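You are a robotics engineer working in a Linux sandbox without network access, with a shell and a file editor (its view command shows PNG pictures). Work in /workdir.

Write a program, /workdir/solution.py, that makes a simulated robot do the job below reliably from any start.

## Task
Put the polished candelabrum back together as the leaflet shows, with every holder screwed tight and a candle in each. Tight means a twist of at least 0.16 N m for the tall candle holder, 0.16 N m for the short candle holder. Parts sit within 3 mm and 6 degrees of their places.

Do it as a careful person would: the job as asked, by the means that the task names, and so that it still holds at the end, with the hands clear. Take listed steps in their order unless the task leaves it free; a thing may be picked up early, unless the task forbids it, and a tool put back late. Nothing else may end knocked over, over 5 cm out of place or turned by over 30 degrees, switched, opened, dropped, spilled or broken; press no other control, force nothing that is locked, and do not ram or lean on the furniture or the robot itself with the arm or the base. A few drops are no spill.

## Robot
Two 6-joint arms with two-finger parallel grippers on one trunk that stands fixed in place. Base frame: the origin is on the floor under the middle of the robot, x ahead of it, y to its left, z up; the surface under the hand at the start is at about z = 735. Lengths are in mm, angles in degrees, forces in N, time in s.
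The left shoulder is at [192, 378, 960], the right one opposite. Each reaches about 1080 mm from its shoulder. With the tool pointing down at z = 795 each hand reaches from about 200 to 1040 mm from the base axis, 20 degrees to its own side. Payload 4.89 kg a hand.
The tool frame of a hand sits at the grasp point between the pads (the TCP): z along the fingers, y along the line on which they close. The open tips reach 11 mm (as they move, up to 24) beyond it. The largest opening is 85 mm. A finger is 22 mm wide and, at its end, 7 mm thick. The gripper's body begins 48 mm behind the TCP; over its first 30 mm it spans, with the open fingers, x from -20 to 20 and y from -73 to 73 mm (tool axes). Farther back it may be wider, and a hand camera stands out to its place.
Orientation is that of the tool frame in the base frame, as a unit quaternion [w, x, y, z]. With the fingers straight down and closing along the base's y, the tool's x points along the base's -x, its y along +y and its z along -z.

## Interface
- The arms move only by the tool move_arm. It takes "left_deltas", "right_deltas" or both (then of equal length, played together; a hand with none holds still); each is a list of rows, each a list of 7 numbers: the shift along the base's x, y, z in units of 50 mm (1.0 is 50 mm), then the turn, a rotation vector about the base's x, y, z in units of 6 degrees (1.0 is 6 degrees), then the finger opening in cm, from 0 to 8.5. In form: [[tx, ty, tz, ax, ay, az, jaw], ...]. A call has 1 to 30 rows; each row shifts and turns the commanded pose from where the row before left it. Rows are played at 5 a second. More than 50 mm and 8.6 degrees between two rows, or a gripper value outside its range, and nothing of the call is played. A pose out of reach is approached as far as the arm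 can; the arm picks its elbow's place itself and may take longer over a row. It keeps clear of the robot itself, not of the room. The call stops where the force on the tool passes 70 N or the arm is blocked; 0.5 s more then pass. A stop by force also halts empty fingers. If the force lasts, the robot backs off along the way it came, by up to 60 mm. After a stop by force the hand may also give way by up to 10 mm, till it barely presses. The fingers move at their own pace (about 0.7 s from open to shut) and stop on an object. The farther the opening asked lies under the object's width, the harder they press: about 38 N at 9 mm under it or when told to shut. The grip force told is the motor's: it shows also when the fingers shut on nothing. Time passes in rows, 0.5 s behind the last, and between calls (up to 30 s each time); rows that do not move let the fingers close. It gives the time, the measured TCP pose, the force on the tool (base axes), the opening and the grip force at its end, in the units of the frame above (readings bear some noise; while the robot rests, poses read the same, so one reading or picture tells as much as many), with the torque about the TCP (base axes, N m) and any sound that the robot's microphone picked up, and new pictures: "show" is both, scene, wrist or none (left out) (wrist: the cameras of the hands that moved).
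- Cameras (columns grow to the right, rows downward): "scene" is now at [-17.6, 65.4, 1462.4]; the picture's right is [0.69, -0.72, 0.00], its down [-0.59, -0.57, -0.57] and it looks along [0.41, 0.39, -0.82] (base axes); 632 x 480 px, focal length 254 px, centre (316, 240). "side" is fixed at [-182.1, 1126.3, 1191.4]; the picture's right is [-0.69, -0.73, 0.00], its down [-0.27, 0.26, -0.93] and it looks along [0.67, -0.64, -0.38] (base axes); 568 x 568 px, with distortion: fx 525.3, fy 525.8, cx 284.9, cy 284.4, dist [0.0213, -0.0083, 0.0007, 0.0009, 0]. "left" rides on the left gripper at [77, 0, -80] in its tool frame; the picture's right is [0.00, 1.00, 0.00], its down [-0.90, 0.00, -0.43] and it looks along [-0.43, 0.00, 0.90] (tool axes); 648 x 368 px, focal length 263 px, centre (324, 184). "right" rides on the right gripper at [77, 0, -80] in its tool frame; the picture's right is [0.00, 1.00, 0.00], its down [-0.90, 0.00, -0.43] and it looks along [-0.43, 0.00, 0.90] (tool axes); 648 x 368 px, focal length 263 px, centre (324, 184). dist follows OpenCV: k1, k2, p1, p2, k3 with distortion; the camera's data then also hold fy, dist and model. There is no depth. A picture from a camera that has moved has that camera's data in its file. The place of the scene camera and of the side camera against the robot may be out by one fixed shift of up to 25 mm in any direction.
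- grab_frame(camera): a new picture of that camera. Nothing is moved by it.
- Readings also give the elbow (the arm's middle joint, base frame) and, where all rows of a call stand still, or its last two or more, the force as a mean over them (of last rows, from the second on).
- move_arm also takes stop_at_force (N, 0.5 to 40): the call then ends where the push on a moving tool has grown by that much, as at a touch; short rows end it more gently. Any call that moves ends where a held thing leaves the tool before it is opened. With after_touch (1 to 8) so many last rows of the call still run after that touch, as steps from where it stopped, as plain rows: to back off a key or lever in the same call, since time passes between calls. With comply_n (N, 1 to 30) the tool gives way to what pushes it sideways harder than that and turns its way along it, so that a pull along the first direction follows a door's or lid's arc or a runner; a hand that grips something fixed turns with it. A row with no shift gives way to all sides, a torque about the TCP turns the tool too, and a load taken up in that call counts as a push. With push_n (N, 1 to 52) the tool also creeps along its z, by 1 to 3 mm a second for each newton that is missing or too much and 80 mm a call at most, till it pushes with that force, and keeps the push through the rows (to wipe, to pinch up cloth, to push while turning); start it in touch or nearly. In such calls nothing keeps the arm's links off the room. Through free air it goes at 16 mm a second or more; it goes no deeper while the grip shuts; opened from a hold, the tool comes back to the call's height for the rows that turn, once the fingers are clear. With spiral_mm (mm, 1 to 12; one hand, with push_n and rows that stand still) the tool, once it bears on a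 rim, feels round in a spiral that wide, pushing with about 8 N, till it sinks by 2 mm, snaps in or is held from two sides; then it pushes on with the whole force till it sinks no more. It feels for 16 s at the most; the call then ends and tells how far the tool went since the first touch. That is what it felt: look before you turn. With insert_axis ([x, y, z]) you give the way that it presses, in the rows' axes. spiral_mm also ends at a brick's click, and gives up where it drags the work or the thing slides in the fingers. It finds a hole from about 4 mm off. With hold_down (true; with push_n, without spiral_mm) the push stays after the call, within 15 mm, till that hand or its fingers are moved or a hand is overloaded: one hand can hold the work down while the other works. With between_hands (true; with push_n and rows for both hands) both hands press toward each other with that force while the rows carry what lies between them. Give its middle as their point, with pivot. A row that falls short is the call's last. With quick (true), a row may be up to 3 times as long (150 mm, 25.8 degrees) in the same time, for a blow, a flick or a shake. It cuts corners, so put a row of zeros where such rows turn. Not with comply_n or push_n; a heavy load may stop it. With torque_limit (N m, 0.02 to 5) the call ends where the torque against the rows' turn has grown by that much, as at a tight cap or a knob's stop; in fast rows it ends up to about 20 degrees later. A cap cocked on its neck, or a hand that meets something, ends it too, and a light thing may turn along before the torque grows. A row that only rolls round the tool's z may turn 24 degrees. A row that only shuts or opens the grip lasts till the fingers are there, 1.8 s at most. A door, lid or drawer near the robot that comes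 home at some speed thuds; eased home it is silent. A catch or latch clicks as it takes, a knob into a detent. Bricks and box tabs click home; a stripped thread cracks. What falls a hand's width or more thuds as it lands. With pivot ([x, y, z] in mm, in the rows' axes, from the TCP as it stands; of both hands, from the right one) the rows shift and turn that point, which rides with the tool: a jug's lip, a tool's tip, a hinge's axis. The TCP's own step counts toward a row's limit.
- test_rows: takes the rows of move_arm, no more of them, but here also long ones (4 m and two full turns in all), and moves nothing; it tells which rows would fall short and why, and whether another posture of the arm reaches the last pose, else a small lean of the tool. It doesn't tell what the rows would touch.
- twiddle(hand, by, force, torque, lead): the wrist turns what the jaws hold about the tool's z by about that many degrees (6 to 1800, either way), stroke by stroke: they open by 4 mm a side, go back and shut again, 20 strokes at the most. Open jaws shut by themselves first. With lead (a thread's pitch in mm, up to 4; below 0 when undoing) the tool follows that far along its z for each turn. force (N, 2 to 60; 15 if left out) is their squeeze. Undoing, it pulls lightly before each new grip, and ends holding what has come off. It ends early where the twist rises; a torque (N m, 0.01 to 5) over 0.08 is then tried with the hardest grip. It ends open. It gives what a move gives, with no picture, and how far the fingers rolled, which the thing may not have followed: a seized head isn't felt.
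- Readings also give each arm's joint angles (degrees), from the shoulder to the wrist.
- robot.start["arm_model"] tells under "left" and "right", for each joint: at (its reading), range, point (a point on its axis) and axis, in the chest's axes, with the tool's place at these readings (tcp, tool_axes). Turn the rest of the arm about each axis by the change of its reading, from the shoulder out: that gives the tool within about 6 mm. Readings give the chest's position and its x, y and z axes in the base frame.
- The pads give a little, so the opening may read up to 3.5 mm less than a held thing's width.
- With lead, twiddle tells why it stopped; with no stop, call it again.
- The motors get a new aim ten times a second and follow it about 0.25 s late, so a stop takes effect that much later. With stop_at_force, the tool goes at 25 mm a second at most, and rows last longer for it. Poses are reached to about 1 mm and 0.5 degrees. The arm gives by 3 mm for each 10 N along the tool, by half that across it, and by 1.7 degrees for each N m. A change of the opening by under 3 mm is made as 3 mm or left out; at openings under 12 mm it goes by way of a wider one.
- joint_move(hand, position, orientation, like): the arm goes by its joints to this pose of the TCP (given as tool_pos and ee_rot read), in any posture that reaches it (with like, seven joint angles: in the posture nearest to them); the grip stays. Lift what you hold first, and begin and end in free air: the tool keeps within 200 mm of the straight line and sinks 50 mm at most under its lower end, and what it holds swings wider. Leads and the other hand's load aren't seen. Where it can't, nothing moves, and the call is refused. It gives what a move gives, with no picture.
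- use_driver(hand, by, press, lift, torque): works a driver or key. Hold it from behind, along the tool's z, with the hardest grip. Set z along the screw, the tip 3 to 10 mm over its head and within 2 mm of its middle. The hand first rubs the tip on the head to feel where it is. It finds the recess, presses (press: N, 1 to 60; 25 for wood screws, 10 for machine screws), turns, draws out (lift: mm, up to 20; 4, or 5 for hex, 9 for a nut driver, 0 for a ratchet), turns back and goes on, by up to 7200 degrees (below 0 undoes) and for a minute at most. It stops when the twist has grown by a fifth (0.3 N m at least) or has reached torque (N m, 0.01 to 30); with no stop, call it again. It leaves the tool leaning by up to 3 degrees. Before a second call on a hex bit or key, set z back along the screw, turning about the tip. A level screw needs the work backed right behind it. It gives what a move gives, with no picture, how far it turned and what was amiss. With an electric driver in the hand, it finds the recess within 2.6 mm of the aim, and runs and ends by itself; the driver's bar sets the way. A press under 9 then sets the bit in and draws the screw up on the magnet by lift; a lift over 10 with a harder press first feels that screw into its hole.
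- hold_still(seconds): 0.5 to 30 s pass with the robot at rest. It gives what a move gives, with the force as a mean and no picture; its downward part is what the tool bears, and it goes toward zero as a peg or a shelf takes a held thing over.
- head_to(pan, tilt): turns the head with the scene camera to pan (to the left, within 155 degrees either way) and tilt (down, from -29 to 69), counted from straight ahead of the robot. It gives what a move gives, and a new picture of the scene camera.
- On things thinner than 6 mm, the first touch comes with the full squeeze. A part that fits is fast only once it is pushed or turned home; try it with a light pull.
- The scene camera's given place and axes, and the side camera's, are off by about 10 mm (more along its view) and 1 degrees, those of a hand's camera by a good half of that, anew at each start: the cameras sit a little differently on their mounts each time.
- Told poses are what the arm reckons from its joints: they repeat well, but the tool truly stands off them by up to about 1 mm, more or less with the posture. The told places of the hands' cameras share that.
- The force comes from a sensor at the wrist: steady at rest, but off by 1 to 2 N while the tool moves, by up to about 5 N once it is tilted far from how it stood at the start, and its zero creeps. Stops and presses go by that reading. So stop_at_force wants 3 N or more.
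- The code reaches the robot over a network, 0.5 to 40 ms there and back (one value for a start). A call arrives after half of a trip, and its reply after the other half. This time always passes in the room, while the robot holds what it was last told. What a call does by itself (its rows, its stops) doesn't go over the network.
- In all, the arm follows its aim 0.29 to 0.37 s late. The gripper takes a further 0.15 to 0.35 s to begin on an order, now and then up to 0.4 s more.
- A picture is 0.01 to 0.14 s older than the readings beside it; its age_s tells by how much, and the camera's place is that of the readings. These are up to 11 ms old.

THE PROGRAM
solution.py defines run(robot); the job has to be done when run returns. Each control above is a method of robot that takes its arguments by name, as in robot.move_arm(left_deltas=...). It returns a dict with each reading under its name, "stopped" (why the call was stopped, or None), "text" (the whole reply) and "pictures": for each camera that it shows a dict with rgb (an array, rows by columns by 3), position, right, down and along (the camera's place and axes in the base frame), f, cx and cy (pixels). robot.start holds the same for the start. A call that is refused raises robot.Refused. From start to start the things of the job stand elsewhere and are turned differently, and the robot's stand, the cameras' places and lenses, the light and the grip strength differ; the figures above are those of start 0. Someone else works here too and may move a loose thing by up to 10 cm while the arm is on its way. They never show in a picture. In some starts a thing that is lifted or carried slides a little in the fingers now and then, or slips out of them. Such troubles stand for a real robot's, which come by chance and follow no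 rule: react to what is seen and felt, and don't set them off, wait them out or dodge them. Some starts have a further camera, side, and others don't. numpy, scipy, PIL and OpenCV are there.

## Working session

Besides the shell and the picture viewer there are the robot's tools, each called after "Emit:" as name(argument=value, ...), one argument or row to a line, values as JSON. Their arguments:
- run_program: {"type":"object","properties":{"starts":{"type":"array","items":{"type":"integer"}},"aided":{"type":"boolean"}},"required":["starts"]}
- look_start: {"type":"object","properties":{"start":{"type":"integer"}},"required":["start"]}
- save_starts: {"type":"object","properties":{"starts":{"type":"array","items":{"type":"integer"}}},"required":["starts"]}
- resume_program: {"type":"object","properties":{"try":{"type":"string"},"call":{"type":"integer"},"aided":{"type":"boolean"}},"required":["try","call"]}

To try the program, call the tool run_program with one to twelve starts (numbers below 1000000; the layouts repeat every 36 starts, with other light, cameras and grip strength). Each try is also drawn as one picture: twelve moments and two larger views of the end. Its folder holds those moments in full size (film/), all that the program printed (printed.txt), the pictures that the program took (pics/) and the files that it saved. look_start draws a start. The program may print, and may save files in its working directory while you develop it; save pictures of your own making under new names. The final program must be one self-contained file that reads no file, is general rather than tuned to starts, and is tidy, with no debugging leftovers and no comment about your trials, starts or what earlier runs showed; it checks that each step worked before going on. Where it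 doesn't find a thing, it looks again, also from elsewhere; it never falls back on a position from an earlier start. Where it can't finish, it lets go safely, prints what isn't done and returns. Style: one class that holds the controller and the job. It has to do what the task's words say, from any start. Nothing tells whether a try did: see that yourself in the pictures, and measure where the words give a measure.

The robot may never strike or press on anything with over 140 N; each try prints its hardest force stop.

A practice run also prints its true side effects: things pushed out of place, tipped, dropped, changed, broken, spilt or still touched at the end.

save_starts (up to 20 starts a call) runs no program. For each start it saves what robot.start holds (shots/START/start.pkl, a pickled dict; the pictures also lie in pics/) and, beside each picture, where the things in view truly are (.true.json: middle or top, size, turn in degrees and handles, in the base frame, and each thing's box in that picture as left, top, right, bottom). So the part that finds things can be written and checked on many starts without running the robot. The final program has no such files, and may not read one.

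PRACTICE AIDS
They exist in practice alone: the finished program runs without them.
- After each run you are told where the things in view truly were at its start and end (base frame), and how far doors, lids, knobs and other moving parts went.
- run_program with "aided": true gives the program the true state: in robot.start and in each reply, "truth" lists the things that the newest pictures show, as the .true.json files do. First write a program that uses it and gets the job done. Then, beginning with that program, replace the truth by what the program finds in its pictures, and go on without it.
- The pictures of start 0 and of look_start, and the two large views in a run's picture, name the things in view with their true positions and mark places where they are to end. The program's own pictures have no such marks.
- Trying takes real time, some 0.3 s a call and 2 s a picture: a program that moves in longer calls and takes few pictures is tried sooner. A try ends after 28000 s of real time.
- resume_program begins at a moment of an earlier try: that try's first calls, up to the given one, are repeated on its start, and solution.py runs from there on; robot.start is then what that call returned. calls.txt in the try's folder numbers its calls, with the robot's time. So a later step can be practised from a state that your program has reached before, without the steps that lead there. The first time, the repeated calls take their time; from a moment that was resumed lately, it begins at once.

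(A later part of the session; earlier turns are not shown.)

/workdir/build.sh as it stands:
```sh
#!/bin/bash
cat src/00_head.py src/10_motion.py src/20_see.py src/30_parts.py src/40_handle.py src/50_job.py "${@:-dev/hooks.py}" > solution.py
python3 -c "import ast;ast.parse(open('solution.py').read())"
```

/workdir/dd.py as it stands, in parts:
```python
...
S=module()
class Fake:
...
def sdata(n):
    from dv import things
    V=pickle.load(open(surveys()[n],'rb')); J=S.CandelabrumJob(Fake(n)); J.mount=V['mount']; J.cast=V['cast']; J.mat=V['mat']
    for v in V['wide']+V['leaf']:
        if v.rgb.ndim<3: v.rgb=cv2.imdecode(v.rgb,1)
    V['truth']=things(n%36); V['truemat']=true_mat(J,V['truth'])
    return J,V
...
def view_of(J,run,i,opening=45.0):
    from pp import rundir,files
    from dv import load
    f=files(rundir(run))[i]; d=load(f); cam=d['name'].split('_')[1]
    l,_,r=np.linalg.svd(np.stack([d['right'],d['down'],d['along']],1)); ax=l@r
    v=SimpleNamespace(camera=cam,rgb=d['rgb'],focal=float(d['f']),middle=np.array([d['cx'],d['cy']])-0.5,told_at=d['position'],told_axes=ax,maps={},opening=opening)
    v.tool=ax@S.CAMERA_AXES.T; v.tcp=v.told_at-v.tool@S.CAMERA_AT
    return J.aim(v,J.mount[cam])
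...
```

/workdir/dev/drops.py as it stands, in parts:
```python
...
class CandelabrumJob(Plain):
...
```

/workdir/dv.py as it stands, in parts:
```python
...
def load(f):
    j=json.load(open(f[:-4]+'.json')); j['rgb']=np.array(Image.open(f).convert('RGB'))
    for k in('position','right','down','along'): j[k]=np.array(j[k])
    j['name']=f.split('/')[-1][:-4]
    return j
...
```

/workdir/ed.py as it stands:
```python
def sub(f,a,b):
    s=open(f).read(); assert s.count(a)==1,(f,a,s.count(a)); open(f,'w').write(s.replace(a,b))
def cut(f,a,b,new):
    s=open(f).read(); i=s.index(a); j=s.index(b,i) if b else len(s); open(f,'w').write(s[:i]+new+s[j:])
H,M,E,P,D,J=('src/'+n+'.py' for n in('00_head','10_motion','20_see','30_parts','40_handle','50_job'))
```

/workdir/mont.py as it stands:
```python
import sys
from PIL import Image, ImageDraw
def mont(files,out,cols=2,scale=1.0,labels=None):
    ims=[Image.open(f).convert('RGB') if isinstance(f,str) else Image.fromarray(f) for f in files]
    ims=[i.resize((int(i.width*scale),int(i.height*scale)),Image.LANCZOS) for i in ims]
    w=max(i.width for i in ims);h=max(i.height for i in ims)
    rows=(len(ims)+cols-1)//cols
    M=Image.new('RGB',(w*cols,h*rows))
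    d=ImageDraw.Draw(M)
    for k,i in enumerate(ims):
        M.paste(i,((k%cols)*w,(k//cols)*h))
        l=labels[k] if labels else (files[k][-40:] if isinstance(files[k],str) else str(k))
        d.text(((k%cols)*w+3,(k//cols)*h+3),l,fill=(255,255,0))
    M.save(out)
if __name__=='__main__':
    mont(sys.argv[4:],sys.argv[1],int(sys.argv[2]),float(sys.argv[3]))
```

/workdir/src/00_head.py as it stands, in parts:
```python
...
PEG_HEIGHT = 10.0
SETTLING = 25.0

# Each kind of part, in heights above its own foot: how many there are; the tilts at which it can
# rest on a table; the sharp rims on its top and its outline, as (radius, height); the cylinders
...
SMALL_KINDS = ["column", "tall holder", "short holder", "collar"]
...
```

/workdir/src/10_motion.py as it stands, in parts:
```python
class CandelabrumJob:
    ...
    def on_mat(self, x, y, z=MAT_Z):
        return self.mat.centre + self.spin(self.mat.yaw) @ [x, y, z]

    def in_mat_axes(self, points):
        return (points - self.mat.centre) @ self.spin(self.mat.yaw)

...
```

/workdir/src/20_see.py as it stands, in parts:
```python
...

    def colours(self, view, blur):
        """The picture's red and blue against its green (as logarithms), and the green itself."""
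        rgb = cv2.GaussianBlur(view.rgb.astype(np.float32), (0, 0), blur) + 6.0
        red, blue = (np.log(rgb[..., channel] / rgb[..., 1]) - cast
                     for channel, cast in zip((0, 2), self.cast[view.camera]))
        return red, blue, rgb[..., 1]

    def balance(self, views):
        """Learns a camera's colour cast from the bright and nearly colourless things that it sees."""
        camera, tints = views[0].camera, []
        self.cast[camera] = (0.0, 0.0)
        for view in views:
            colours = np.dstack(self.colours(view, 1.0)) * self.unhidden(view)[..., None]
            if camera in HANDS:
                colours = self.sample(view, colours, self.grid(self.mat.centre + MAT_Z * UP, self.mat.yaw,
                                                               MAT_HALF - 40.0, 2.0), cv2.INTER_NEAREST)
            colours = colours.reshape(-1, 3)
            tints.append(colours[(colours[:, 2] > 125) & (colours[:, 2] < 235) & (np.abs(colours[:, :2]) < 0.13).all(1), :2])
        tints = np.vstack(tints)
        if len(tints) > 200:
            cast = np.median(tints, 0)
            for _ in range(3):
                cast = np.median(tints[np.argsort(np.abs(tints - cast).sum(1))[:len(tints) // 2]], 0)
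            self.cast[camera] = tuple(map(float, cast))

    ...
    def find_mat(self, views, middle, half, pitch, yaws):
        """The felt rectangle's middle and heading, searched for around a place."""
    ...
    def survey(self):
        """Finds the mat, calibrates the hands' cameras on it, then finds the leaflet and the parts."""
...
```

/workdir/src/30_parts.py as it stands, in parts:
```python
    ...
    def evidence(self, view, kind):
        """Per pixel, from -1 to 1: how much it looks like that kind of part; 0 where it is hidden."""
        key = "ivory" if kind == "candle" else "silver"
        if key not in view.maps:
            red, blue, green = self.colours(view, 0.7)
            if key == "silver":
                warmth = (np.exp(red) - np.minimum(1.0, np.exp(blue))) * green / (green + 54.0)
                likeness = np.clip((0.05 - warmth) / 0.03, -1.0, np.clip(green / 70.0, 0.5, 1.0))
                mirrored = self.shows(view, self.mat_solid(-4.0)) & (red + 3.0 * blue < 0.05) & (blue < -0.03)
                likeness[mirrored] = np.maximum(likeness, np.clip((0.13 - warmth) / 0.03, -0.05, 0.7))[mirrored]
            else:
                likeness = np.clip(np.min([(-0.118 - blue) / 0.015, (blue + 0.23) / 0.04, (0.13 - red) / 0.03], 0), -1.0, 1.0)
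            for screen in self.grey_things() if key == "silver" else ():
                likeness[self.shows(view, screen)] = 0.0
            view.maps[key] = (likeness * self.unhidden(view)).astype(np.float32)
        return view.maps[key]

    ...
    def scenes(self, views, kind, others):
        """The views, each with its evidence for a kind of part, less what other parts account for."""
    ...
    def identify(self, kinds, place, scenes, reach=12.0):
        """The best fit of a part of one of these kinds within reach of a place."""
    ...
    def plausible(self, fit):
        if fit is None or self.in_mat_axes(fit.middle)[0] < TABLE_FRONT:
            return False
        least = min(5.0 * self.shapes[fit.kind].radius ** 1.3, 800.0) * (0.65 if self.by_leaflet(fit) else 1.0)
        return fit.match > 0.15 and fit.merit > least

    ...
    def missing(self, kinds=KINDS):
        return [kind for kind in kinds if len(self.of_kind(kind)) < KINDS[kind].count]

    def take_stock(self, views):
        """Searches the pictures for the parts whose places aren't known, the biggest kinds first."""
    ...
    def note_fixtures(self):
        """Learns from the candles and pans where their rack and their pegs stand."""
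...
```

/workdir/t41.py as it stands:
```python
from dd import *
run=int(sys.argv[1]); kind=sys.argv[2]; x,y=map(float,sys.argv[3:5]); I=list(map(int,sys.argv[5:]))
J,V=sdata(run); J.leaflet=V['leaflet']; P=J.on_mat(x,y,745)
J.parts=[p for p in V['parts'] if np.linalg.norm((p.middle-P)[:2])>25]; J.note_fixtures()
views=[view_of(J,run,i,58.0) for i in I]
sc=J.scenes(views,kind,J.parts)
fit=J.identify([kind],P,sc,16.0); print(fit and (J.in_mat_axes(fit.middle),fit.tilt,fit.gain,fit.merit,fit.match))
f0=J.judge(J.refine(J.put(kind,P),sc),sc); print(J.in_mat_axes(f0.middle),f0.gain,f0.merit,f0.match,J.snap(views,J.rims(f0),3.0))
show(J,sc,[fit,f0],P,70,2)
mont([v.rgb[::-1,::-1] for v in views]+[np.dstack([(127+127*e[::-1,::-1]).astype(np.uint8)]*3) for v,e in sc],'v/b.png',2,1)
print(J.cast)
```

View /workdir/v/b.png

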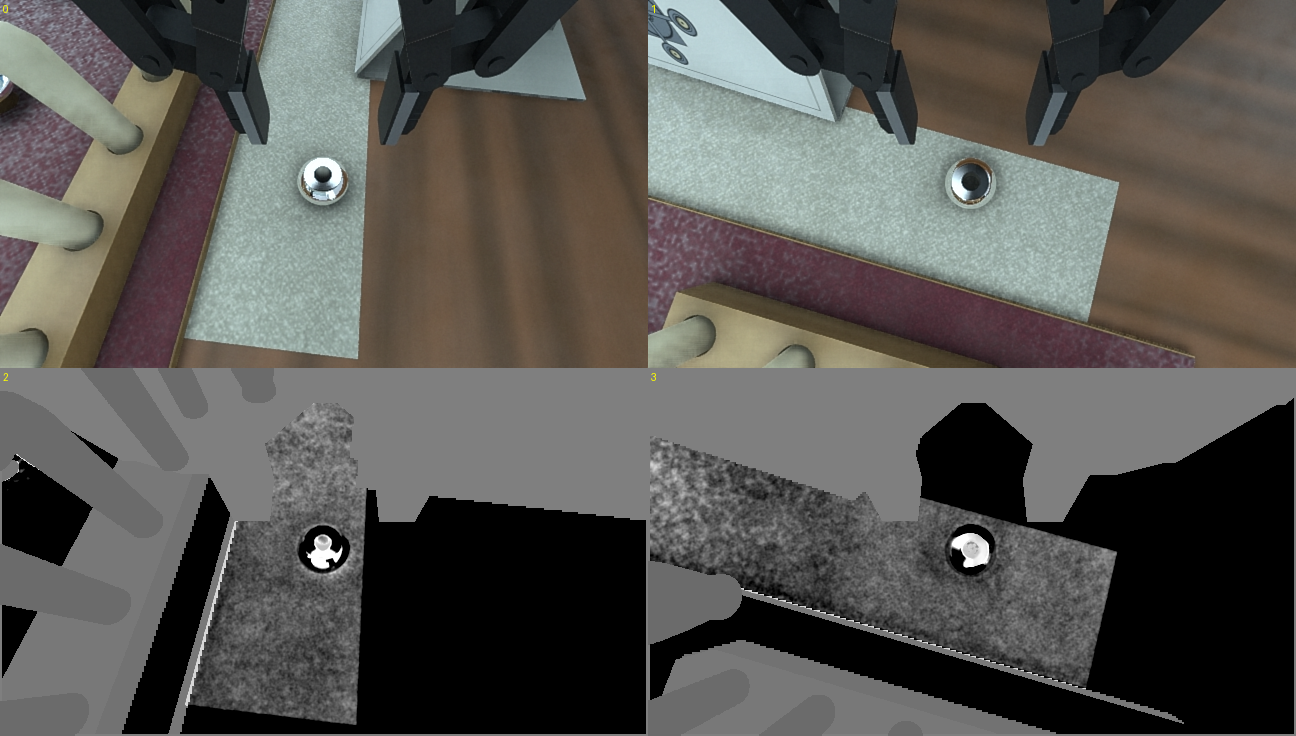

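```bash
cd /workdir; cat > t42.py <<'E'
"""replay the first close look at each small part in saved runs"""
from dd import *
import re
pat=re.compile(r'\[\d+ #\d+ p(\d+)\] inspect (column|collar|tall holder|short holder) \[\s*(\S+)\s+(\S+)\s+(\S+?)\s*\] t (\S+) y (\S+) d \[(.*?)\] g (\S+) (\S+) m (\S+) (.*)')
only=sys.argv[1].split(',')
for d in sys.argv[2:]:
    V=pickle.load(open(d+'/survey.pkl','rb')); n=int(d.split('start')[1]); J=S.CandelabrumJob(Fake(n)); J.mount=V['mount']; J.cast=V['cast']; J.mat=V['mat']; J.leaflet=V['leaflet']
    J.parts=list(V['parts']); J.note_fixtures(); seen=[]
    for m in pat.finditer(open(d+'/log.txt').read()):
        i,kind=int(m[1]),m[2]; P=J.on_mat(*map(float,m.group(3,4,5))); old=P-np.array(m[8].split(),float)
        if not any(o in kind for o in only) or any(np.linalg.norm(P-q)<20 for q in seen): continue
        seen.append(P)
        others=[p for p in V['parts'] if np.linalg.norm((p.middle-P)[:2])>25]
        try: views=[view_of(J,d,k,55.0) for k in (i-1,i)]
        except Exception as e: continue
        sc=J.scenes(views,kind,others); kinds=S.SMALL_KINDS if kind=='column' else S.SMALL_KINDS[1:] if kind=='collar' else S.SMALL_KINDS[1:3]
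        t=time.time(); f=J.identify(kinds,old,sc,16.0); t=time.time()-t
        print(d[5:],kind[:6],J.in_mat_axes(P)[:2].round(),f'was t{m[6]} g{m[9]} {m[10]} m{m[11]} {m[12]} ->',f and f"{f.kind[:6]} t{f.tilt:.0f} d{(f.middle-P).round(1)} g{f.gain:.0f} {f.merit:.0f} m{f.match:.2f} {'' if J.plausible(f) else 'IMPLAUSIBLE'}{'' if f.kind==kind else 'KIND'} {t:.1f}s",flush=True)
E
OMP_NUM_THREADS=1 python t42.py collar runs/037_* runs/038_* > v/r0.txt & OMP_NUM_THREADS=1 python t42.py collar runs/032_* runs/028_* > v/r1.txt; wait; cat v/r0.txt v/r1.txt | cut -c1-170
```

```text
037_start1081 collar [68. 53.] was t0 g499 784 m0.83 err [-0.8 -0.6  0. ] t0 -> collar t0 d[0.2 0.2 0. ] g499 784 m0.83  0.3s
037_start1083 collar [ 152. -209.] was t0 g329 556 m0.59 err [1.2 0.3 0. ] t0 -> collar t0 d[-0.3  0.2  0. ] g329 556 m0.59  0.6s
037_start1084 collar [-120.    3.] was t0 g450 631 m0.78 err [-0.7 -0.7  0. ] t0 -> collar t0 d[ 0.2 -0.   0. ] g454 635 m0.78  0.3s
037_start1086 collar [-178.   62.] was t0 g380 612 m0.72 err [-0.1  1.7  0. ] t0 -> collar t0 d[-0.7  0.   0. ] g380 613 m0.72  0.3s
037_start1088 collar [ 89. -22.] was t0 g310 472 m0.53 err [-0.6 -0.7  0. ] t0 -> collar t0 d[0.2 0.5 0. ] g311 473 m0.53  0.2s
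037_start1089 collar [ -42. -101.] was t0 g293 486 m0.49 err [-0.6 -0.5  0. ] t0 -> collar t0 d[ 0.3 -0.   0. ] g292 485 m0.49  0.2s
037_start1090 collar [-170.   62.] was t31 g426 667 m0.69 err [-1.2 -0.6  1.4] t29 -> collar t28 d[ 1.2  0.4 -0. ] g441 647 m0.73  0.5s
037_start1090 collar [  26. -275.] was t0 g305 516 m0.5 err [-1.1 -1.1  0. ] t0 -> collar t0 d[-0.4  0.4  0. ] g307 519 m0.50  0.2s
037_start1091 collar [-184.   24.] was t0 g390 550 m0.74 err [-0.5  2.2  0. ] t0 -> collar t0 d[ 0.2 -0.3  0. ] g388 548 m0.74  0.3s
037_start1092 collar [-143.   11.] was t0 g311 447 m0.52 err [-1.4  1.4  0. ] t0 -> collar t0 d[ 0.4 -1.   0. ] g311 448 m0.52  0.3s
037_start1093 collar [  45. -115.] was t0 g293 518 m0.52 err [-0.6  0.4  0. ] t0 -> collar t0 d[ 0.2 -0.4  0. ] g292 517 m0.51  0.2s
037_start1094 collar [-173.  -17.] was t23 g435 672 m0.72 err [ 0.8 -1.   1.3] t22 -> collar t22 d[-0.3  0.2  0.5] g440 668 m0.74  0.4s
037_start1094 collar [-13. 345.] was t0 g351 539 m0.61 err [-0.5 -0.2  0. ] t0 -> collar t0 d[-0.  -0.2  0. ] g352 540 m0.61  0.2s
038_start1095 collar [ 229. -233.] was t90 g114 62 m0.25 err [-2.8 -4.8  7.2] t0 -> collar t90 d[0.  0.7 0.2] g113 62 m0.24 IMPLAUSIBLE 0.2s
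038_start1097 collar [146. -50.] was t0 g319 469 m0.54 err [-0.3 -0.9  0. ] t0 -> collar t0 d[0. 0. 0.] g319 469 m0.54  0.4s
038_start1098 collar [ 200. -217.] was t0 g181 346 m0.34 err [-0.3 -1.2  0. ] t0 -> collar t0 d[-0.3 -0.2  0. ] g181 346 m0.34  0.2s
038_start1099 collar [-178.  -52.] was t0 g358 557 m0.67 err [-1.2  0.9  0. ] t0 -> collar t0 d[0. 0. 0.] g358 557 m0.67  0.3s
038_start1100 collar [  49. -274.] was t0 g248 364 m0.4 err [ 0.8 -1.4  0. ] t0 -> collar t0 d[0.2 0.5 0. ] g244 359 m0.40  0.2s
038_start1101 collar [-150.  -53.] was t0 g390 579 m0.68 err [0.  2.1 0. ] t0 -> collar t0 d[ 0.5 -0.   0. ] g391 581 m0.68  0.3s
038_start1102 collar [-132.   13.] was t0 g294 432 m0.5 err [-1.4 -0.5  0. ] t0 -> collar t0 d[-0.4 -0.1  0. ] g295 432 m0.50  0.3s
038_start1104 collar [ 159. -142.] was t0 g296 591 m0.55 err [-0.1 -0.3  0. ] t0 -> collar t0 d[-0.3  0.5  0. ] g296 591 m0.54  0.5s
038_start1105 collar [99. 28.] was t0 g355 554 m0.59 err [-0.1 -1.   0. ] t0 -> collar t0 d[0.2 0.  0. ] g355 554 m0.58  0.2s
038_start1106 collar [206. -92.] was t0 g207 335 m0.4 err [ 0.5 -0.5  0. ] t0 -> collar t0 d[-0.   0.4  0. ] g206 335 m0.39  0.2s
038_start1107 collar [ 199. -201.] was t0 g216 340 m0.41 err [1.2 0.5 0. ] t0 -> collar t0 d[ 0.  -0.6  0. ] g216 340 m0.41  0.2s
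038_start1110 collar [-177.  119.] was t0 g342 530 m0.65 err [-0.4 -0.5  0. ] t0 -> collar t0 d[-0.4  0.   0. ] g342 530 m0.64  0.3s
032_start720 collar [-139.  -79.] was t0 g284 314 m0.5 err [-2.4  0.8  0. ] t0 -> collar t0 d[-0.2  0.   0. ] g283 313 m0.49  0.3s
032_start722 collar [121.   1.] was t0 g356 546 m0.59 err [-0.2 -1.1  0. ] t0 -> collar t0 d[0.2 0.4 0. ] g357 548 m0.60  0.2s
032_start725 collar [ 219. -168.] was t0 g286 416 m0.52 err [0.8 0.5 0. ] t0 -> collar t0 d[-0.1  0.3  0. ] g284 415 m0.52  0.2s
032_start727 collar [ 220. -123.] was t0 g172 333 m0.32 err [ 0.9 -0.9  0. ] t0 -> collar t0 d[-0.5  0.2  0. ] g173 333 m0.32  0.2s
032_start730 collar [-169.   62.] was t29 g448 674 m0.75 err [ 0.  -0.4  0.8] t29 -> collar t28 d[-0.6  0.  -0.4] g446 687 m0.76  0.4s
032_start730 collar [   3. -359.] was t0 g371 575 m0.64 err [ 0.3 -0.8  0. ] t0 -> collar t0 d[-0.   0.4  0. ] g371 576 m0.64  0.2s
032_start736 collar [-149.    1.] was t0 g329 480 m0.55 err [-1.1  0.4  0. ] t0 -> collar t0 d[ 0.1 -0.2  0. ] g328 479 m0.55  0.3s
032_start736 collar [-125.   59.] was t0 g418 589 m0.73 err [-0.7  0.3  0. ] t0 -> collar t0 d[ 0.4 -0.3  0. ] g419 590 m0.73  0.2s
032_start743 collar [-180. -132.] was t0 g346 548 m0.65 err [-0.1  0.1  0. ] t0 -> collar t0 d[-0.2  0.3  0. ] g346 547 m0.65  0.3s
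032_start748 collar [-174.    6.] was t23 g422 628 m0.72 err [-1.4 -2.   1.3] t15 -> collar t0 d[ 0.   2.1 -0.4] g422 589 m0.78  0.5s
032_start748 collar [   3. -354.] was t0 g365 600 m0.63 err [ 0.4 -0.8  0. ] t0 -> collar t0 d[-0.6  0.1  0. ] g365 600 m0.63  0.2s
032_start749 collar [167. -35.] was t39 g107 344 m0.34 err [-0.3  0.   0.6] t30 -> collar t36 d[ 0.5 -0.9 -0.5] g99 352 m0.33  0.3s
032_start749 collar [   3. -360.] was t0 g334 549 m0.56 err [-0.4 -0.4  0. ] t0 -> collar t0 d[-0.4 -0.2  0. ] g330 545 m0.56  0.2s
032_start751 collar [  40. -280.] was t0 g429 752 m0.76 err [0.6 0.4 0. ] t0 -> collar t0 d[-0.3 -0.3  0. ] g431 754 m0.76  0.2s
032_start754 collar [-168. -121.] was t25 g444 476 m0.71 err [-0.  -0.1  0.3] t37 -> collar t26 d[0.  0.  0.3] g440 479 m0.71  0.5s
032_start754 collar [   2. -358.] was t0 g380 616 m0.65 err [-1.1 -0.6  0. ] t0 -> collar t0 d[-0.1  0.5  0. ] g380 616 m0.64  0.2s
032_start755 collar [  32. -296.] was t0 g285 430 m0.48 err [-1.  -0.7  0. ] t0 -> collar t0 d[0.  0.3 0. ] g287 432 m0.49  0.2s
028_start12 collar [-140.   11.] was t0 g311 507 m0.53 err [-0.6  1.1  0. ] t0 -> collar t0 d[-0.5 -0.2  0. ] g329 526 m0.56  0.4s
028_start13 collar [  47. -113.] was t0 g256 456 m0.45 err [ 0.5 -1.6  0. ] t0 -> collar t0 d[-0.2  0.3  0. ] g294 495 m0.52  0.2s
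028_start15 collar [ 228. -228.] was t0 g255 462 m0.48 err [ 1.1 -0.1  0. ] t0 -> collar t0 d[ 0.  -0.2  0. ] g256 462 m0.48  0.2s
028_start16 collar [-148.    0.] was t0 g295 468 m0.5 err [-1.5 -0.2  0. ] t0 -> collar t0 d[ 0.5 -0.1  0. ] g306 479 m0.51  0.4s
028_start16 collar [-224. -337.] was t90 g170 102 m0.36 no truth -> collar t90 d[ 0.5 -0.2  0.2] g171 65 m0.36 IMPLAUSIBLE 0.1s
028_start18 collar [ 200. -217.] was t0 g193 327 m0.37 err [0.8 0.9 0. ] t0 -> collar t0 d[-0.2 -0.3  0. ] g192 326 m0.37  0.2s
028_start31 collar [  37. -281.] was t0 g428 738 m0.75 err [-0.6 -0.1  0. ] t0 -> collar t0 d[ 0.5 -0.3  0. ] g431 741 m0.75  0.2s
028_start31 collar [ 147. -153.] was t0 g179 202 m0.32 no truth -> short  t47 d[11.1 -2.3  3.3] g317 402 m0.44 KIND 0.5s
028_start6 collar [-179.   61.] was t0 g371 577 m0.69 err [-0.1  0.9  0. ] t0 -> collar t0 d[ 0.2 -0.5  0. ] g371 578 m0.70  0.3s
028_start8 collar [ 89. -21.] was t0 g255 437 m0.43 err [-0.3 -0.3  0. ] t0 -> collar t0 d[-0.2 -0.2  0. ] g276 458 m0.46  0.1s
```

```bash
cd /workdir; cat > e1.py <<'E'
from ed import *
sub(P,'''                likeness[mirrored] = np.maximum(likeness, np.clip((0.13 - warmth) / 0.03, -0.05, 0.7))[mirrored]
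''','''                likeness[mirrored] = np.maximum(likeness, np.clip((0.13 - warmth) / 0.03, -0.05, 0.7))[mirrored]
                likeness[view.rgb.min(2) > GLARE] = 1.0
''')
sub(H,'''SETTLING = 25.0
''','''SETTLING = 25.0
GLARE = 222
''')
E
python e1.py; ./build.sh; python t41.py 1095 collar 228 -228 28 29; cat > t43.py <<'E'
from dd import *
out=[]
for d in sorted(glob.glob('runs/03[278]_*/survey.pkl')):
    V=pickle.load(open(d,'rb')); f=[(cv2.imdecode(v.rgb,1).min(2)>222).mean() for v in V['wide']]
    out.append((max(f),d,int(np.argmax(f)),V['wide'][int(np.argmax(f))].rgb))
out.sort(key=lambda o:-o[0]); ims=[]
for f,d,i,r in out[:8]:
    print(round(f,3),d,i); im=cv2.imdecode(r,1)[::-1,::-1].copy(); im[im.min(2)>222]=(0,255,0); ims.append(im)
mont(ims,'v/a.png',3,0.8)
E
python t43.py
```

```text
(array([ 227.47, -227.09,  745.  ]), 0, np.float64(318.29487556371566), np.float64(522.7020033278332), np.float64(0.6081047988148274))
[ 227.47 -227.09  745.  ] 318.29487556371566 522.7020033278332 0.6081047988148274 (array([-0.2, -0.3,  0. ]), np.float64(0.5920101825201678))
{'left': (0.016938364133238792, -0.021146222949028015), 'right': (-0.11024153977632523, 0.04321833699941635), 'scene': (0.033285848796367645, -0.019351739436388016)}
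0.1 runs/037_start1094/survey.pkl 1
0.041 runs/032_start755/survey.pkl 4
0.034 runs/038_start1099/survey.pkl 8
0.031 runs/037_start1089/survey.pkl 3
0.031 runs/032_start730/survey.pkl 9
0.031 runs/038_start1105/survey.pkl 1
0.03 runs/032_start754/survey.pkl 3
0.029 runs/038_start1095/survey.pkl 6
```

View /workdir/v/a.png

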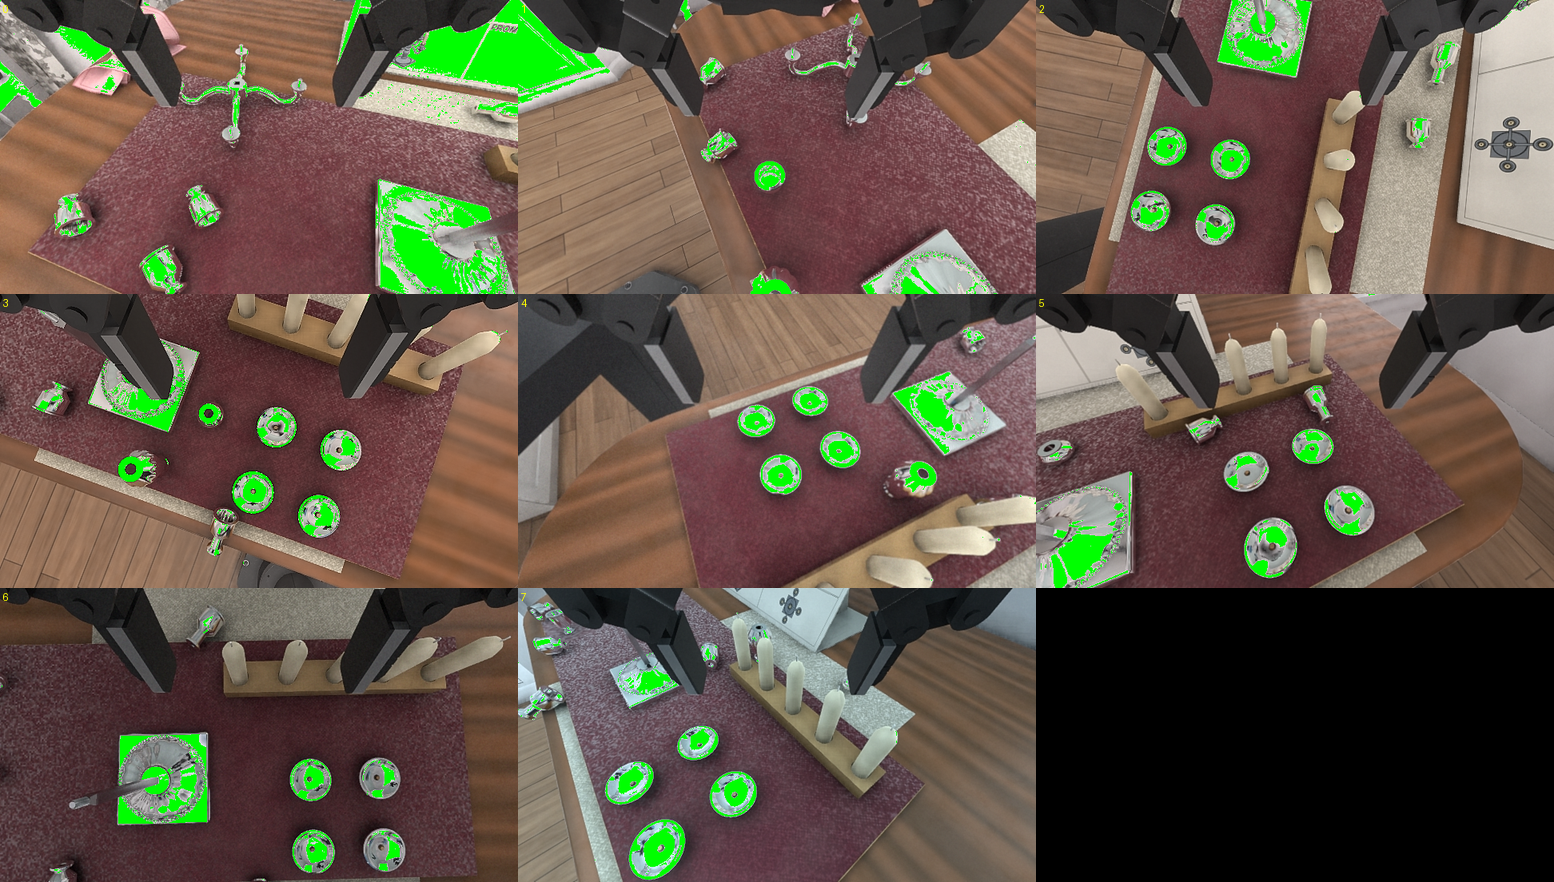

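```bash
cd /workdir; cat > e1.py <<'E'
from ed import *
sub(P,'''                likeness[view.rgb.min(2) > GLARE] = 1.0
''','')
sub(H,'''GLARE = 222
''','')
cut(E,'    def colours(self','    def balance(','''    def colours(self, view, blur):
        """The picture's red and blue against its green (as logarithms), and the green itself.

        The camera's cast is taken out. A channel that is blown out counts as bright as the brightest.
        """
        red, blue = self.cast[view.camera]
        rgb = (view.rgb + np.float32(6.0)) / np.exp([red, 0.0, blue], dtype=np.float32)
        brightest = functools.reduce(np.maximum, cv2.split(rgb))[..., None]
        red, green, blue = cv2.split(cv2.GaussianBlur(np.where(view.rgb > 244, brightest, rgb), (0, 0), blur))
        return np.log(red / green), np.log(blue / green), green

''')
E
python e1.py; ./build.sh; python t41.py 1095 collar 228 -228 28 29; python - <<'E'
import sys; sys.path.insert(0,'/workdir')
from dd import *
J,V=sdata(1095); v=view_of(J,1095,28); print(v.rgb[184:200:2,322:334:3].reshape(-1,3).tolist()); print(J.colours(v,1)[0].dtype)
E
```

```text
(array([ 227.83, -227.12,  745.  ]), 0, np.float64(333.15121792369337), np.float64(537.9633002962269), np.float64(0.6356840541437253))
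[ 227.83 -227.12  745.  ] 333.15121792369337 537.9633002962269 0.6356840541437253 (array([-0.5, -0. ,  0. ]), np.float64(0.5925886891036192))
{'left': (0.016938364133238792, -0.021146222949028015), 'right': (-0.11024153977632523, 0.04321833699941635), 'scene': (0.033285848796367645, -0.019351739436388016)}
[[75, 86, 92], [70, 78, 83], [89, 103, 108], [154, 177, 188], [21, 27, 31], [11, 15, 17], [31, 39, 43], [223, 244, 255], [21, 24, 27], [19, 21, 24], [22, 25, 28], [84, 99, 105], [29, 33, 33], [32, 36, 36], [23, 28, 29], [28, 35, 40], [51, 57, 57], [51, 59, 58], [46, 52, 53], [34, 40, 43], [76, 84, 82], [77, 87, 84], [73, 81, 81], [48, 57, 58], [100, 111, 110], [98, 109, 106], [100, 112, 110], [73, 85, 87], [112, 124, 122], [114, 127, 123], [121, 133, 131], [114, 131, 135]]
float32
```

View /workdir/v/a.png

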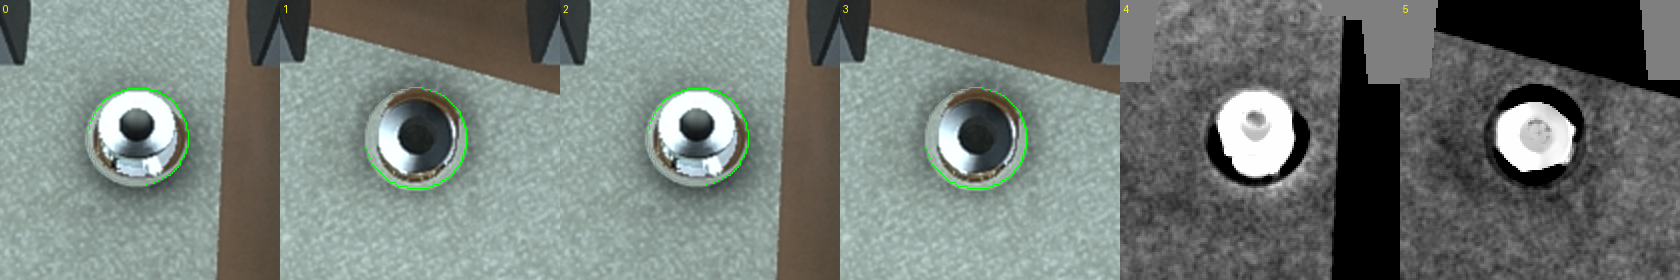

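```bash
cd /workdir; cat > t44.py <<'E'
from dd import *
R=[]
for d in sorted(glob.glob('runs/0[23]*/survey.pkl')):
    V=pickle.load(open(d,'rb'))
    for h in ('left','right'):
        vs=[cv2.imdecode(v.rgb,1) for v in V['wide'] if v.camera==h][:5]
        R.append((*V['cast'][h],np.mean([np.median(v[:200]) for v in vs]),d[5:-11],h))
    R.append((*V['cast']['scene'],0,d[5:-11],'scene'))
a=np.array([r[:3] for r in R]); s=np.array([r[4]=='scene' for r in R])
print(len(R),a[~s].mean(0),a[~s].std(0),a[~s].min(0),a[~s].max(0)); print(a[s].mean(0),a[s].std(0),a[s].min(0),a[s].max(0))
np.set_printoptions(precision=3)
for k in (0,1):
    o=np.argsort(a[:,k]); print([(round(R[i][0],3),round(R[i][1],3),R[i][3],R[i][4]) for i in list(o[:5])+list(o[-5:])])
print(np.histogram(a[~s,0],np.arange(-.14,.15,.02))[0],np.histogram(a[~s,1],np.arange(-.14,.15,.02))[0])
E
python t44.py; ls shots | wc -l; ls *.py | tr '\n' ' '
```

```text
279 [ 0.01 -0.01 79.4 ] [0.02 0.02 7.8 ] [-0.11 -0.06 63.6 ] [  0.1    0.04 110.8 ]
[0.03 0.   0.  ] [0.03 0.02 0.  ] [-0.04 -0.05  0.  ] [0.09 0.06 0.  ]
[(-0.111, 0.042, '037_start1095', 'right'), (-0.11, 0.043, '038_start1095', 'right'), (-0.05, 0.023, '038_start1107', 'left'), (-0.043, 0.03, '028_start13', 'scene'), (-0.033, 0.034, '028_start18', 'left'), (0.074, -0.036, '029_start392', 'scene'), (0.08, -0.026, '038_start1097', 'scene'), (0.087, -0.005, '029_start381', 'scene'), (0.095, -0.058, '020_start33', 'right'), (0.096, -0.057, '027_start33', 'right')]
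[(0.04, -0.062, '029_start385', 'right'), (0.095, -0.058, '020_start33', 'right'), (0.096, -0.057, '027_start33', 'right'), (0.06, -0.047, '032_start749', 'scene'), (0.052, -0.047, '027_start9', 'right'), (-0.033, 0.034, '028_start18', 'left'), (0.012, 0.037, '037_start1090', 'scene'), (-0.111, 0.042, '037_start1095', 'right'), (-0.11, 0.043, '038_start1095', 'right'), (-0.032, 0.057, '033_start731', 'scene')]
[ 0  2  0  0  1  8 40 82 37 13  1  2  0  0] [ 0  0  0  1  4 23 94 57  5  2  0  0  0  0]
56
cal1.py cal2.py dd.py dv.py e1.py e2.py e3.py e4.py e5.py e6.py e7.py e8.py e9.py ed.py kin.py m2.py m3.py m4.py m5.py meas.py mont.py pp.py rr.py solution.py sp.py st.py t1.py t10.py t11.py t12.py t13.py t14.py t15.py t16.py t17.py t18.py t19.py t2.py t20.py t21.py t22.py t23.py t24.py t25.py t26.py t27.py t28.py t29.py t3.py t30.py t31.py t32.py t33.py t34.py t35.py t36.py t37.py t38.py t39.py t4.py t40.py t41.py t42.py t43.py t44.py t5.py t6.py t7.py t8.py t9.py tab.py tab2.py 
```

```bash
cd /workdir; sed -i 's/(np.abs(colours\[:, :2\]) < 0.13).all(1), :2\])/(np.abs(colours[:, :2]) < CAST_LIMIT).all(1), :2])/' src/20_see.py; grep -q CAST_LIMIT src/00_head.py || sed -i 's/^CAMERA_AXES = .*/&\nCAST_LIMIT = np.array([0.24, 0.15])/' src/00_head.py; ./build.sh; cat > t45.py <<'E'
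from dd import *
import copy
def tint(v,r,b,g=1.0):
    v=copy.copy(v); v.maps={}; v.rgb=np.clip(v.rgb*np.exp([r,0,b])*g,0,255).round().astype(np.uint8); return v
if __name__=='__main__':
  for n in map(int,sys.argv[1:]):
    J,V=sdata(n); c0=dict(V['cast']); out=[]
    for h in S.HANDS:
        vs=[v for v in V['wide'] if v.camera==h][:5]
        for r,b in ((None,None),(-0.18,0.08),(0.18,-0.1),(0,0.1),(0,-0.1)):
            dr,db=(0,0) if r is None else (r-c0[h][0],b-c0[h][1])
            J.balance([tint(v,dr,db) for v in vs]); out.append(np.abs(np.array(J.cast[h])-c0[h]-[dr,db]).max())
    print(n,np.array(out).round(3).tolist(),flush=True)
E
OMP_NUM_THREADS=1 python t45.py 1081 1083 1084 1086 1088 1089 1090 1091 1092 1093 1094 1095 > v/r0.txt & OMP_NUM_THREADS=1 python t45.py 1097 1098 1099 1100 1101 1102 1104 1105 1106 1107 1110 33; wait; cat v/r0.txt
```

```text
1097 [0.002, 0.011, 0.011, 0.009, 0.004, 0.0, 0.018, 0.04, 0.02, 0.009]
1098 [0.001, 0.008, 0.051, 0.009, 0.004, 0.0, 0.006, 0.019, 0.004, 0.004]
1099 [0.001, 0.011, 0.025, 0.012, 0.003, 0.002, 0.017, 0.044, 0.019, 0.005]
1100 [0.0, 0.007, 0.01, 0.006, 0.003, 0.0, 0.008, 0.005, 0.004, 0.002]
1101 [0.002, 0.007, 0.052, 0.008, 0.004, 0.001, 0.009, 0.044, 0.008, 0.003]
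1102 [0.0, 0.006, 0.009, 0.006, 0.003, 0.0, 0.006, 0.02, 0.003, 0.004]
1104 [0.002, 0.007, 0.023, 0.009, 0.003, 0.002, 0.015, 0.05, 0.018, 0.004]
1105 [0.002, 0.008, 0.023, 0.007, 0.003, 0.0, 0.006, 0.024, 0.006, 0.003]
1106 [0.001, 0.009, 0.009, 0.006, 0.004, 0.001, 0.008, 0.012, 0.01, 0.003]
1107 [0.001, 0.005, 0.028, 0.006, 0.006, 0.001, 0.006, 0.021, 0.007, 0.005]
1110 [0.001, 0.008, 0.023, 0.009, 0.003, 0.004, 0.016, 0.036, 0.018, 0.006]
33 [0.001, 0.007, 0.017, 0.005, 0.004, 0.002, 0.012, 0.001, 0.009, 0.005]
1081 [0.0, 0.006, 0.012, 0.004, 0.004, 0.0, 0.009, 0.029, 0.01, 0.003]
1083 [0.0, 0.007, 0.011, 0.004, 0.004, 0.0, 0.007, 0.021, 0.005, 0.004]
1084 [0.0, 0.007, 0.01, 0.006, 0.004, 0.0, 0.008, 0.02, 0.007, 0.004]
1086 [0.001, 0.005, 0.019, 0.006, 0.004, 0.001, 0.009, 0.012, 0.007, 0.003]
1088 [0.0, 0.008, 0.02, 0.011, 0.003, 0.001, 0.01, 0.028, 0.012, 0.003]
1089 [0.003, 0.019, 0.036, 0.02, 0.01, 0.003, 0.01, 0.028, 0.01, 0.005]
1090 [0.0, 0.007, 0.035, 0.006, 0.003, 0.002, 0.007, 0.022, 0.003, 0.005]
1091 [0.002, 0.007, 0.016, 0.005, 0.004, 0.002, 0.007, 0.018, 0.009, 0.003]
1092 [0.001, 0.006, 0.005, 0.003, 0.005, 0.001, 0.006, 0.014, 0.007, 0.003]
1093 [0.001, 0.007, 0.032, 0.007, 0.004, 0.002, 0.008, 0.048, 0.011, 0.003]
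1094 [0.006, 0.012, 0.042, 0.014, 0.008, 0.0, 0.007, 0.016, 0.009, 0.003]
1095 [0.001, 0.008, 0.012, 0.009, 0.003, 0.019, 0.016, 0.074, 0.026, 0.023]
```

```bash
cd /workdir; cat > e1.py <<'E'
from ed import *
sub(E,'''            colours = colours.reshape(-1, 3)
            tints.append(colours[(colours[:, 2] > 125) & (colours[:, 2] < 235) & (np.abs(colours[:, :2]) < CAST_LIMIT).all(1), :2])
''','''            tint, green = colours[..., :2], colours[..., 2]
            brightest = green * np.exp(np.maximum(tint.max(2), 0.0))
            tints.append(tint[(green > 125) & (brightest < 230) & (np.abs(tint) < CAST_LIMIT).all(2)])
''')
sub(E,"(view.rgb + np.float32(6.0)) / np.exp([red, 0.0, blue], dtype=np.float32)","view.rgb / np.exp([red, 0.0, blue], dtype=np.float32) + 6.0")
E
python e1.py; ./build.sh; OMP_NUM_THREADS=1 python t45.py 1081 1089 1090 1093 1094 1095 > v/r0.txt & OMP_NUM_THREADS=1 python t45.py 1097 1098 1099 1101 1104 33; wait; cat v/r0.txt
```

```text
1097 [0.003, 0.013, 0.005, 0.009, 0.004, 0.001, 0.017, 0.04, 0.019, 0.009]
1098 [0.001, 0.008, 0.05, 0.008, 0.004, 0.0, 0.006, 0.015, 0.004, 0.004]
1099 [0.0, 0.01, 0.023, 0.012, 0.003, 0.001, 0.016, 0.041, 0.018, 0.005]
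1101 [0.002, 0.007, 0.05, 0.008, 0.004, 0.004, 0.014, 0.036, 0.008, 0.004]
1104 [0.002, 0.007, 0.017, 0.008, 0.003, 0.002, 0.016, 0.047, 0.019, 0.003]
33 [0.0, 0.009, 0.014, 0.007, 0.004, 0.004, 0.014, 0.002, 0.009, 0.005]
1081 [0.0, 0.006, 0.01, 0.004, 0.004, 0.0, 0.008, 0.024, 0.009, 0.003]
1089 [0.004, 0.018, 0.037, 0.019, 0.011, 0.001, 0.012, 0.016, 0.011, 0.006]
1090 [0.001, 0.01, 0.025, 0.006, 0.004, 0.004, 0.012, 0.016, 0.005, 0.005]
1093 [0.0, 0.009, 0.03, 0.007, 0.004, 0.002, 0.008, 0.047, 0.011, 0.003]
1094 [0.006, 0.014, 0.007, 0.013, 0.008, 0.001, 0.008, 0.012, 0.009, 0.002]
1095 [0.002, 0.009, 0.01, 0.009, 0.003, 0.022, 0.02, 0.074, 0.034, 0.024]
```

```bash
cd /workdir; cat > t46.py <<'E'
"""take_stock under other casts and exposures"""
from t45 import *
for n in map(int,sys.argv[1:]):
  for r,b,g in ((None,None,1),(0.13,-0.07,1),(-0.13,0.06,1),(None,None,0.65),(0.1,-0.06,1.3)):
    J,V=sdata(n); J.leaflet=V.get('leaflet'); c0=dict(V['cast']); ref=V['parts']
    views=[tint(v,*((0,0) if r is None else (r-c0[v.camera][0],b-c0[v.camera][1])),g) for v in V['wide']]
    for h in S.HANDS: J.balance([v for v in views if v.camera==h])
    mat=J.find_mat(views,J.mat.centre,520.0,1.0,J.mat.yaw+np.arange(-1,1.1,0.5))
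    J.take_stock(views); out=[]
    for t in V['truth']:
        k=KN.get(t['name'])
        if not k: continue
        p=min(J.parts,key=lambda p:np.linalg.norm(p.middle-t['centre'])); d=np.linalg.norm(p.middle-t['centre'])
        if d>6 or p.kind!=k: out.append(f"{k}@{J.in_mat_axes(np.array(t['centre']))[:2].round()} t{t['tilt']} -> {p.kind} {d:.0f}")
    extra=[f"{p.kind}@{J.in_mat_axes(p.middle)[:2].round()} {p.merit:.0f}" for p in J.parts if min(np.linalg.norm(p.middle-q.middle) for q in ref)>15]
    print(n,(r,b,g),'mat',np.abs(mat.centre-J.mat.centre).max().round(),'missing',J.missing(),'wrong',out,'extra',extra,'weakest',round(min(p.merit for p in J.parts)),flush=True)
E
OMP_NUM_THREADS=1 python t46.py 1095 1098 1099 1104 1107 1094 > v/r0.txt & OMP_NUM_THREADS=1 python t46.py 1097 1101 1106 1089 1083 749; wait; cat v/r0.txt
```

```text
1097 (None, None, 1) mat 0.0 missing [] wrong [] extra [] weakest 381
1097 (0.13, -0.07, 1) mat 0.0 missing [] wrong [] extra [] weakest 345
1097 (-0.13, 0.06, 1) mat 1.0 missing [] wrong [] extra [] weakest 391
1097 (None, None, 0.65) mat 0.0 missing [] wrong [] extra [] weakest 356
1097 (0.1, -0.06, 1.3) mat 0.0 missing [] wrong [] extra [] weakest 362
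1101 (None, None, 1) mat 0.0 missing [] wrong [] extra [] weakest 463
1101 (0.13, -0.07, 1) mat 0.0 missing ['branch'] wrong ['branch@[110. 265.] t0 -> short holder 167'] extra [] weakest 321
1101 (-0.13, 0.06, 1) mat 0.0 missing [] wrong [] extra [] weakest 479
1101 (None, None, 0.65) mat 0.0 missing [] wrong [] extra [] weakest 489
1101 (0.1, -0.06, 1.3) mat 0.0 missing ['branch', 'candle'] wrong ['branch@[110. 265.] t0 -> short holder 167', 'candle@[  99. -282.] t0 -> candle 59'] extra [] weakest 347
1106 (None, None, 1) mat 0.0 missing [] wrong [] extra [] weakest 394
1106 (0.13, -0.07, 1) mat 0.0 missing [] wrong [] extra [] weakest 365
1106 (-0.13, 0.06, 1) mat 1.0 missing [] wrong [] extra [] weakest 421
1106 (None, None, 0.65) mat 0.0 missing [] wrong [] extra [] weakest 346
1106 (0.1, -0.06, 1.3) mat 0.0 missing [] wrong [] extra [] weakest 379
1089 (None, None, 1) mat 0.0 missing [] wrong [] extra [] weakest 426
1089 (0.13, -0.07, 1) mat 0.0 missing ['branch'] wrong ['branch@[114. 289.] t0 -> short holder 231'] extra [] weakest 291
1089 (-0.13, 0.06, 1) mat 0.0 missing [] wrong [] extra [] weakest 467
1089 (None, None, 0.65) mat 0.0 missing ['branch'] wrong ['branch@[114. 289.] t0 -> short holder 231'] extra [] weakest 242
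1089 (0.1, -0.06, 1.3) mat 0.0 missing ['branch'] wrong ['branch@[114. 289.] t0 -> short holder 211'] extra ['short holder@[ 83. 498.] 434'] weakest 382
1083 (None, None, 1) mat 0.0 missing [] wrong [] extra [] weakest 467
1083 (0.13, -0.07, 1) mat 0.0 missing [] wrong [] extra [] weakest 432
1083 (-0.13, 0.06, 1) mat 0.0 missing [] wrong [] extra [] weakest 444
1083 (None, None, 0.65) mat 0.0 missing [] wrong [] extra [] weakest 394
1083 (0.1, -0.06, 1.3) mat 0.0 missing [] wrong [] extra [] weakest 390
749 (None, None, 1) mat 0.0 missing [] wrong [] extra [] weakest 235
749 (0.13, -0.07, 1) mat 0.0 missing ['collar'] wrong ['collar@[168. -35.] t30 -> tall holder 80'] extra [] weakest 324
749 (-0.13, 0.06, 1) mat 1.0 missing [] wrong [] extra [] weakest 277
749 (None, None, 0.65) mat 0.0 missing ['collar'] wrong ['collar@[168. -35.] t30 -> tall holder 80'] extra [] weakest 336
749 (0.1, -0.06, 1.3) mat 0.0 missing ['collar'] wrong ['collar@[168. -35.] t30 -> tall holder 80'] extra [] weakest 255
1095 (None, None, 1) mat 0.0 missing [] wrong [] extra [] weakest 412
1095 (0.13, -0.07, 1) mat 1.0 missing [] wrong [] extra [] weakest 334
1095 (-0.13, 0.06, 1) mat 1.0 missing [] wrong [] extra [] weakest 448
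1095 (None, None, 0.65) mat 0.0 missing ['candle'] wrong ['column@[150. -73.] t0 -> short holder 94', 'candle@[  99. -100.] t0 -> short holder 84', 'candle@[  98. -161.] t0 -> tall holder 61', 'candle@[  99. -221.] t0 -> tall holder 24', 'candle@[  98. -281.] t0 -> tall holder 68', 'candle@[  98. -340.] t0 -> tall holder 126', 'tall holder@[-193.   47.] t71 -> short holder 151'] extra ['column@[211.  49.] 353', 'tall holder@[  97. -217.] 324'] weakest 274
1095 (0.1, -0.06, 1.3) mat 1.0 missing ['candle'] wrong ['candle@[  99. -221.] t0 -> candle 60'] extra [] weakest 282
1098 (None, None, 1) mat 0.0 missing [] wrong [] extra [] weakest 301
1098 (0.13, -0.07, 1) mat 0.0 missing ['branch', 'short holder', 'candle'] wrong ['branch@[101. 316.] t0 -> short holder 166', 'candle@[  99. -100.] t0 -> candle 121', 'candle@[  99. -160.] t0 -> candle 61'] extra [] weakest 185
1098 (-0.13, 0.06, 1) mat 1.0 missing [] wrong [] extra [] weakest 297
1098 (None, None, 0.65) mat 1.0 missing [] wrong [] extra [] weakest 278
1098 (0.1, -0.06, 1.3) mat 0.0 missing ['branch', 'short holder', 'candle'] wrong ['branch@[101. 316.] t0 -> short holder 166', 'candle@[  99. -100.] t0 -> candle 121', 'candle@[  99. -160.] t0 -> candle 61'] extra [] weakest 225
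1099 (None, None, 1) mat 0.0 missing [] wrong [] extra [] weakest 303
1099 (0.13, -0.07, 1) mat 0.0 missing [] wrong [] extra [] weakest 242
1099 (-0.13, 0.06, 1) mat 0.0 missing [] wrong [] extra [] weakest 422
1099 (None, None, 0.65) mat 0.0 missing [] wrong [] extra [] weakest 267
1099 (0.1, -0.06, 1.3) mat 0.0 missing [] wrong [] extra [] weakest 255
1104 (None, None, 1) mat 0.0 missing [] wrong [] extra [] weakest 246
1104 (0.13, -0.07, 1) mat 0.0 missing ['branch'] wrong ['branch@[ 80. 272.] t0 -> short holder 81'] extra ['short holder@[  8. 235.] 278'] weakest 278
1104 (-0.13, 0.06, 1) mat 0.0 missing [] wrong [] extra [] weakest 352
1104 (None, None, 0.65) mat 0.0 missing [] wrong [] extra [] weakest 149
1104 (0.1, -0.06, 1.3) mat 0.0 missing ['branch'] wrong ['branch@[ 80. 272.] t0 -> short holder 80'] extra ['short holder@[  8. 236.] 271'] weakest 271
1107 (None, None, 1) mat 0.0 missing [] wrong [] extra [] weakest 425
1107 (0.13, -0.07, 1) mat 0.0 missing [] wrong [] extra [] weakest 374
1107 (-0.13, 0.06, 1) mat 0.0 missing [] wrong [] extra [] weakest 439
1107 (None, None, 0.65) mat 0.0 missing [] wrong [] extra [] weakest 402
1107 (0.1, -0.06, 1.3) mat 0.0 missing [] wrong [] extra [] weakest 342
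1094 (None, None, 1) mat 0.0 missing [] wrong [] extra [] weakest 374
1094 (0.13, -0.07, 1) mat 0.0 missing [] wrong [] extra [] weakest 344
1094 (-0.13, 0.06, 1) mat 0.0 missing [] wrong [] extra [] weakest 418
1094 (None, None, 0.65) mat 0.0 missing [] wrong [] extra [] weakest 302
1094 (0.1, -0.06, 1.3) mat 1.0 missing ['candle'] wrong ['candle@[ 100. -100.] t0 -> column 71', 'candle@[ 101. -160.] t0 -> column 74', 'candle@[ 101. -220.] t0 -> candle 61'] extra [] weakest 262
```

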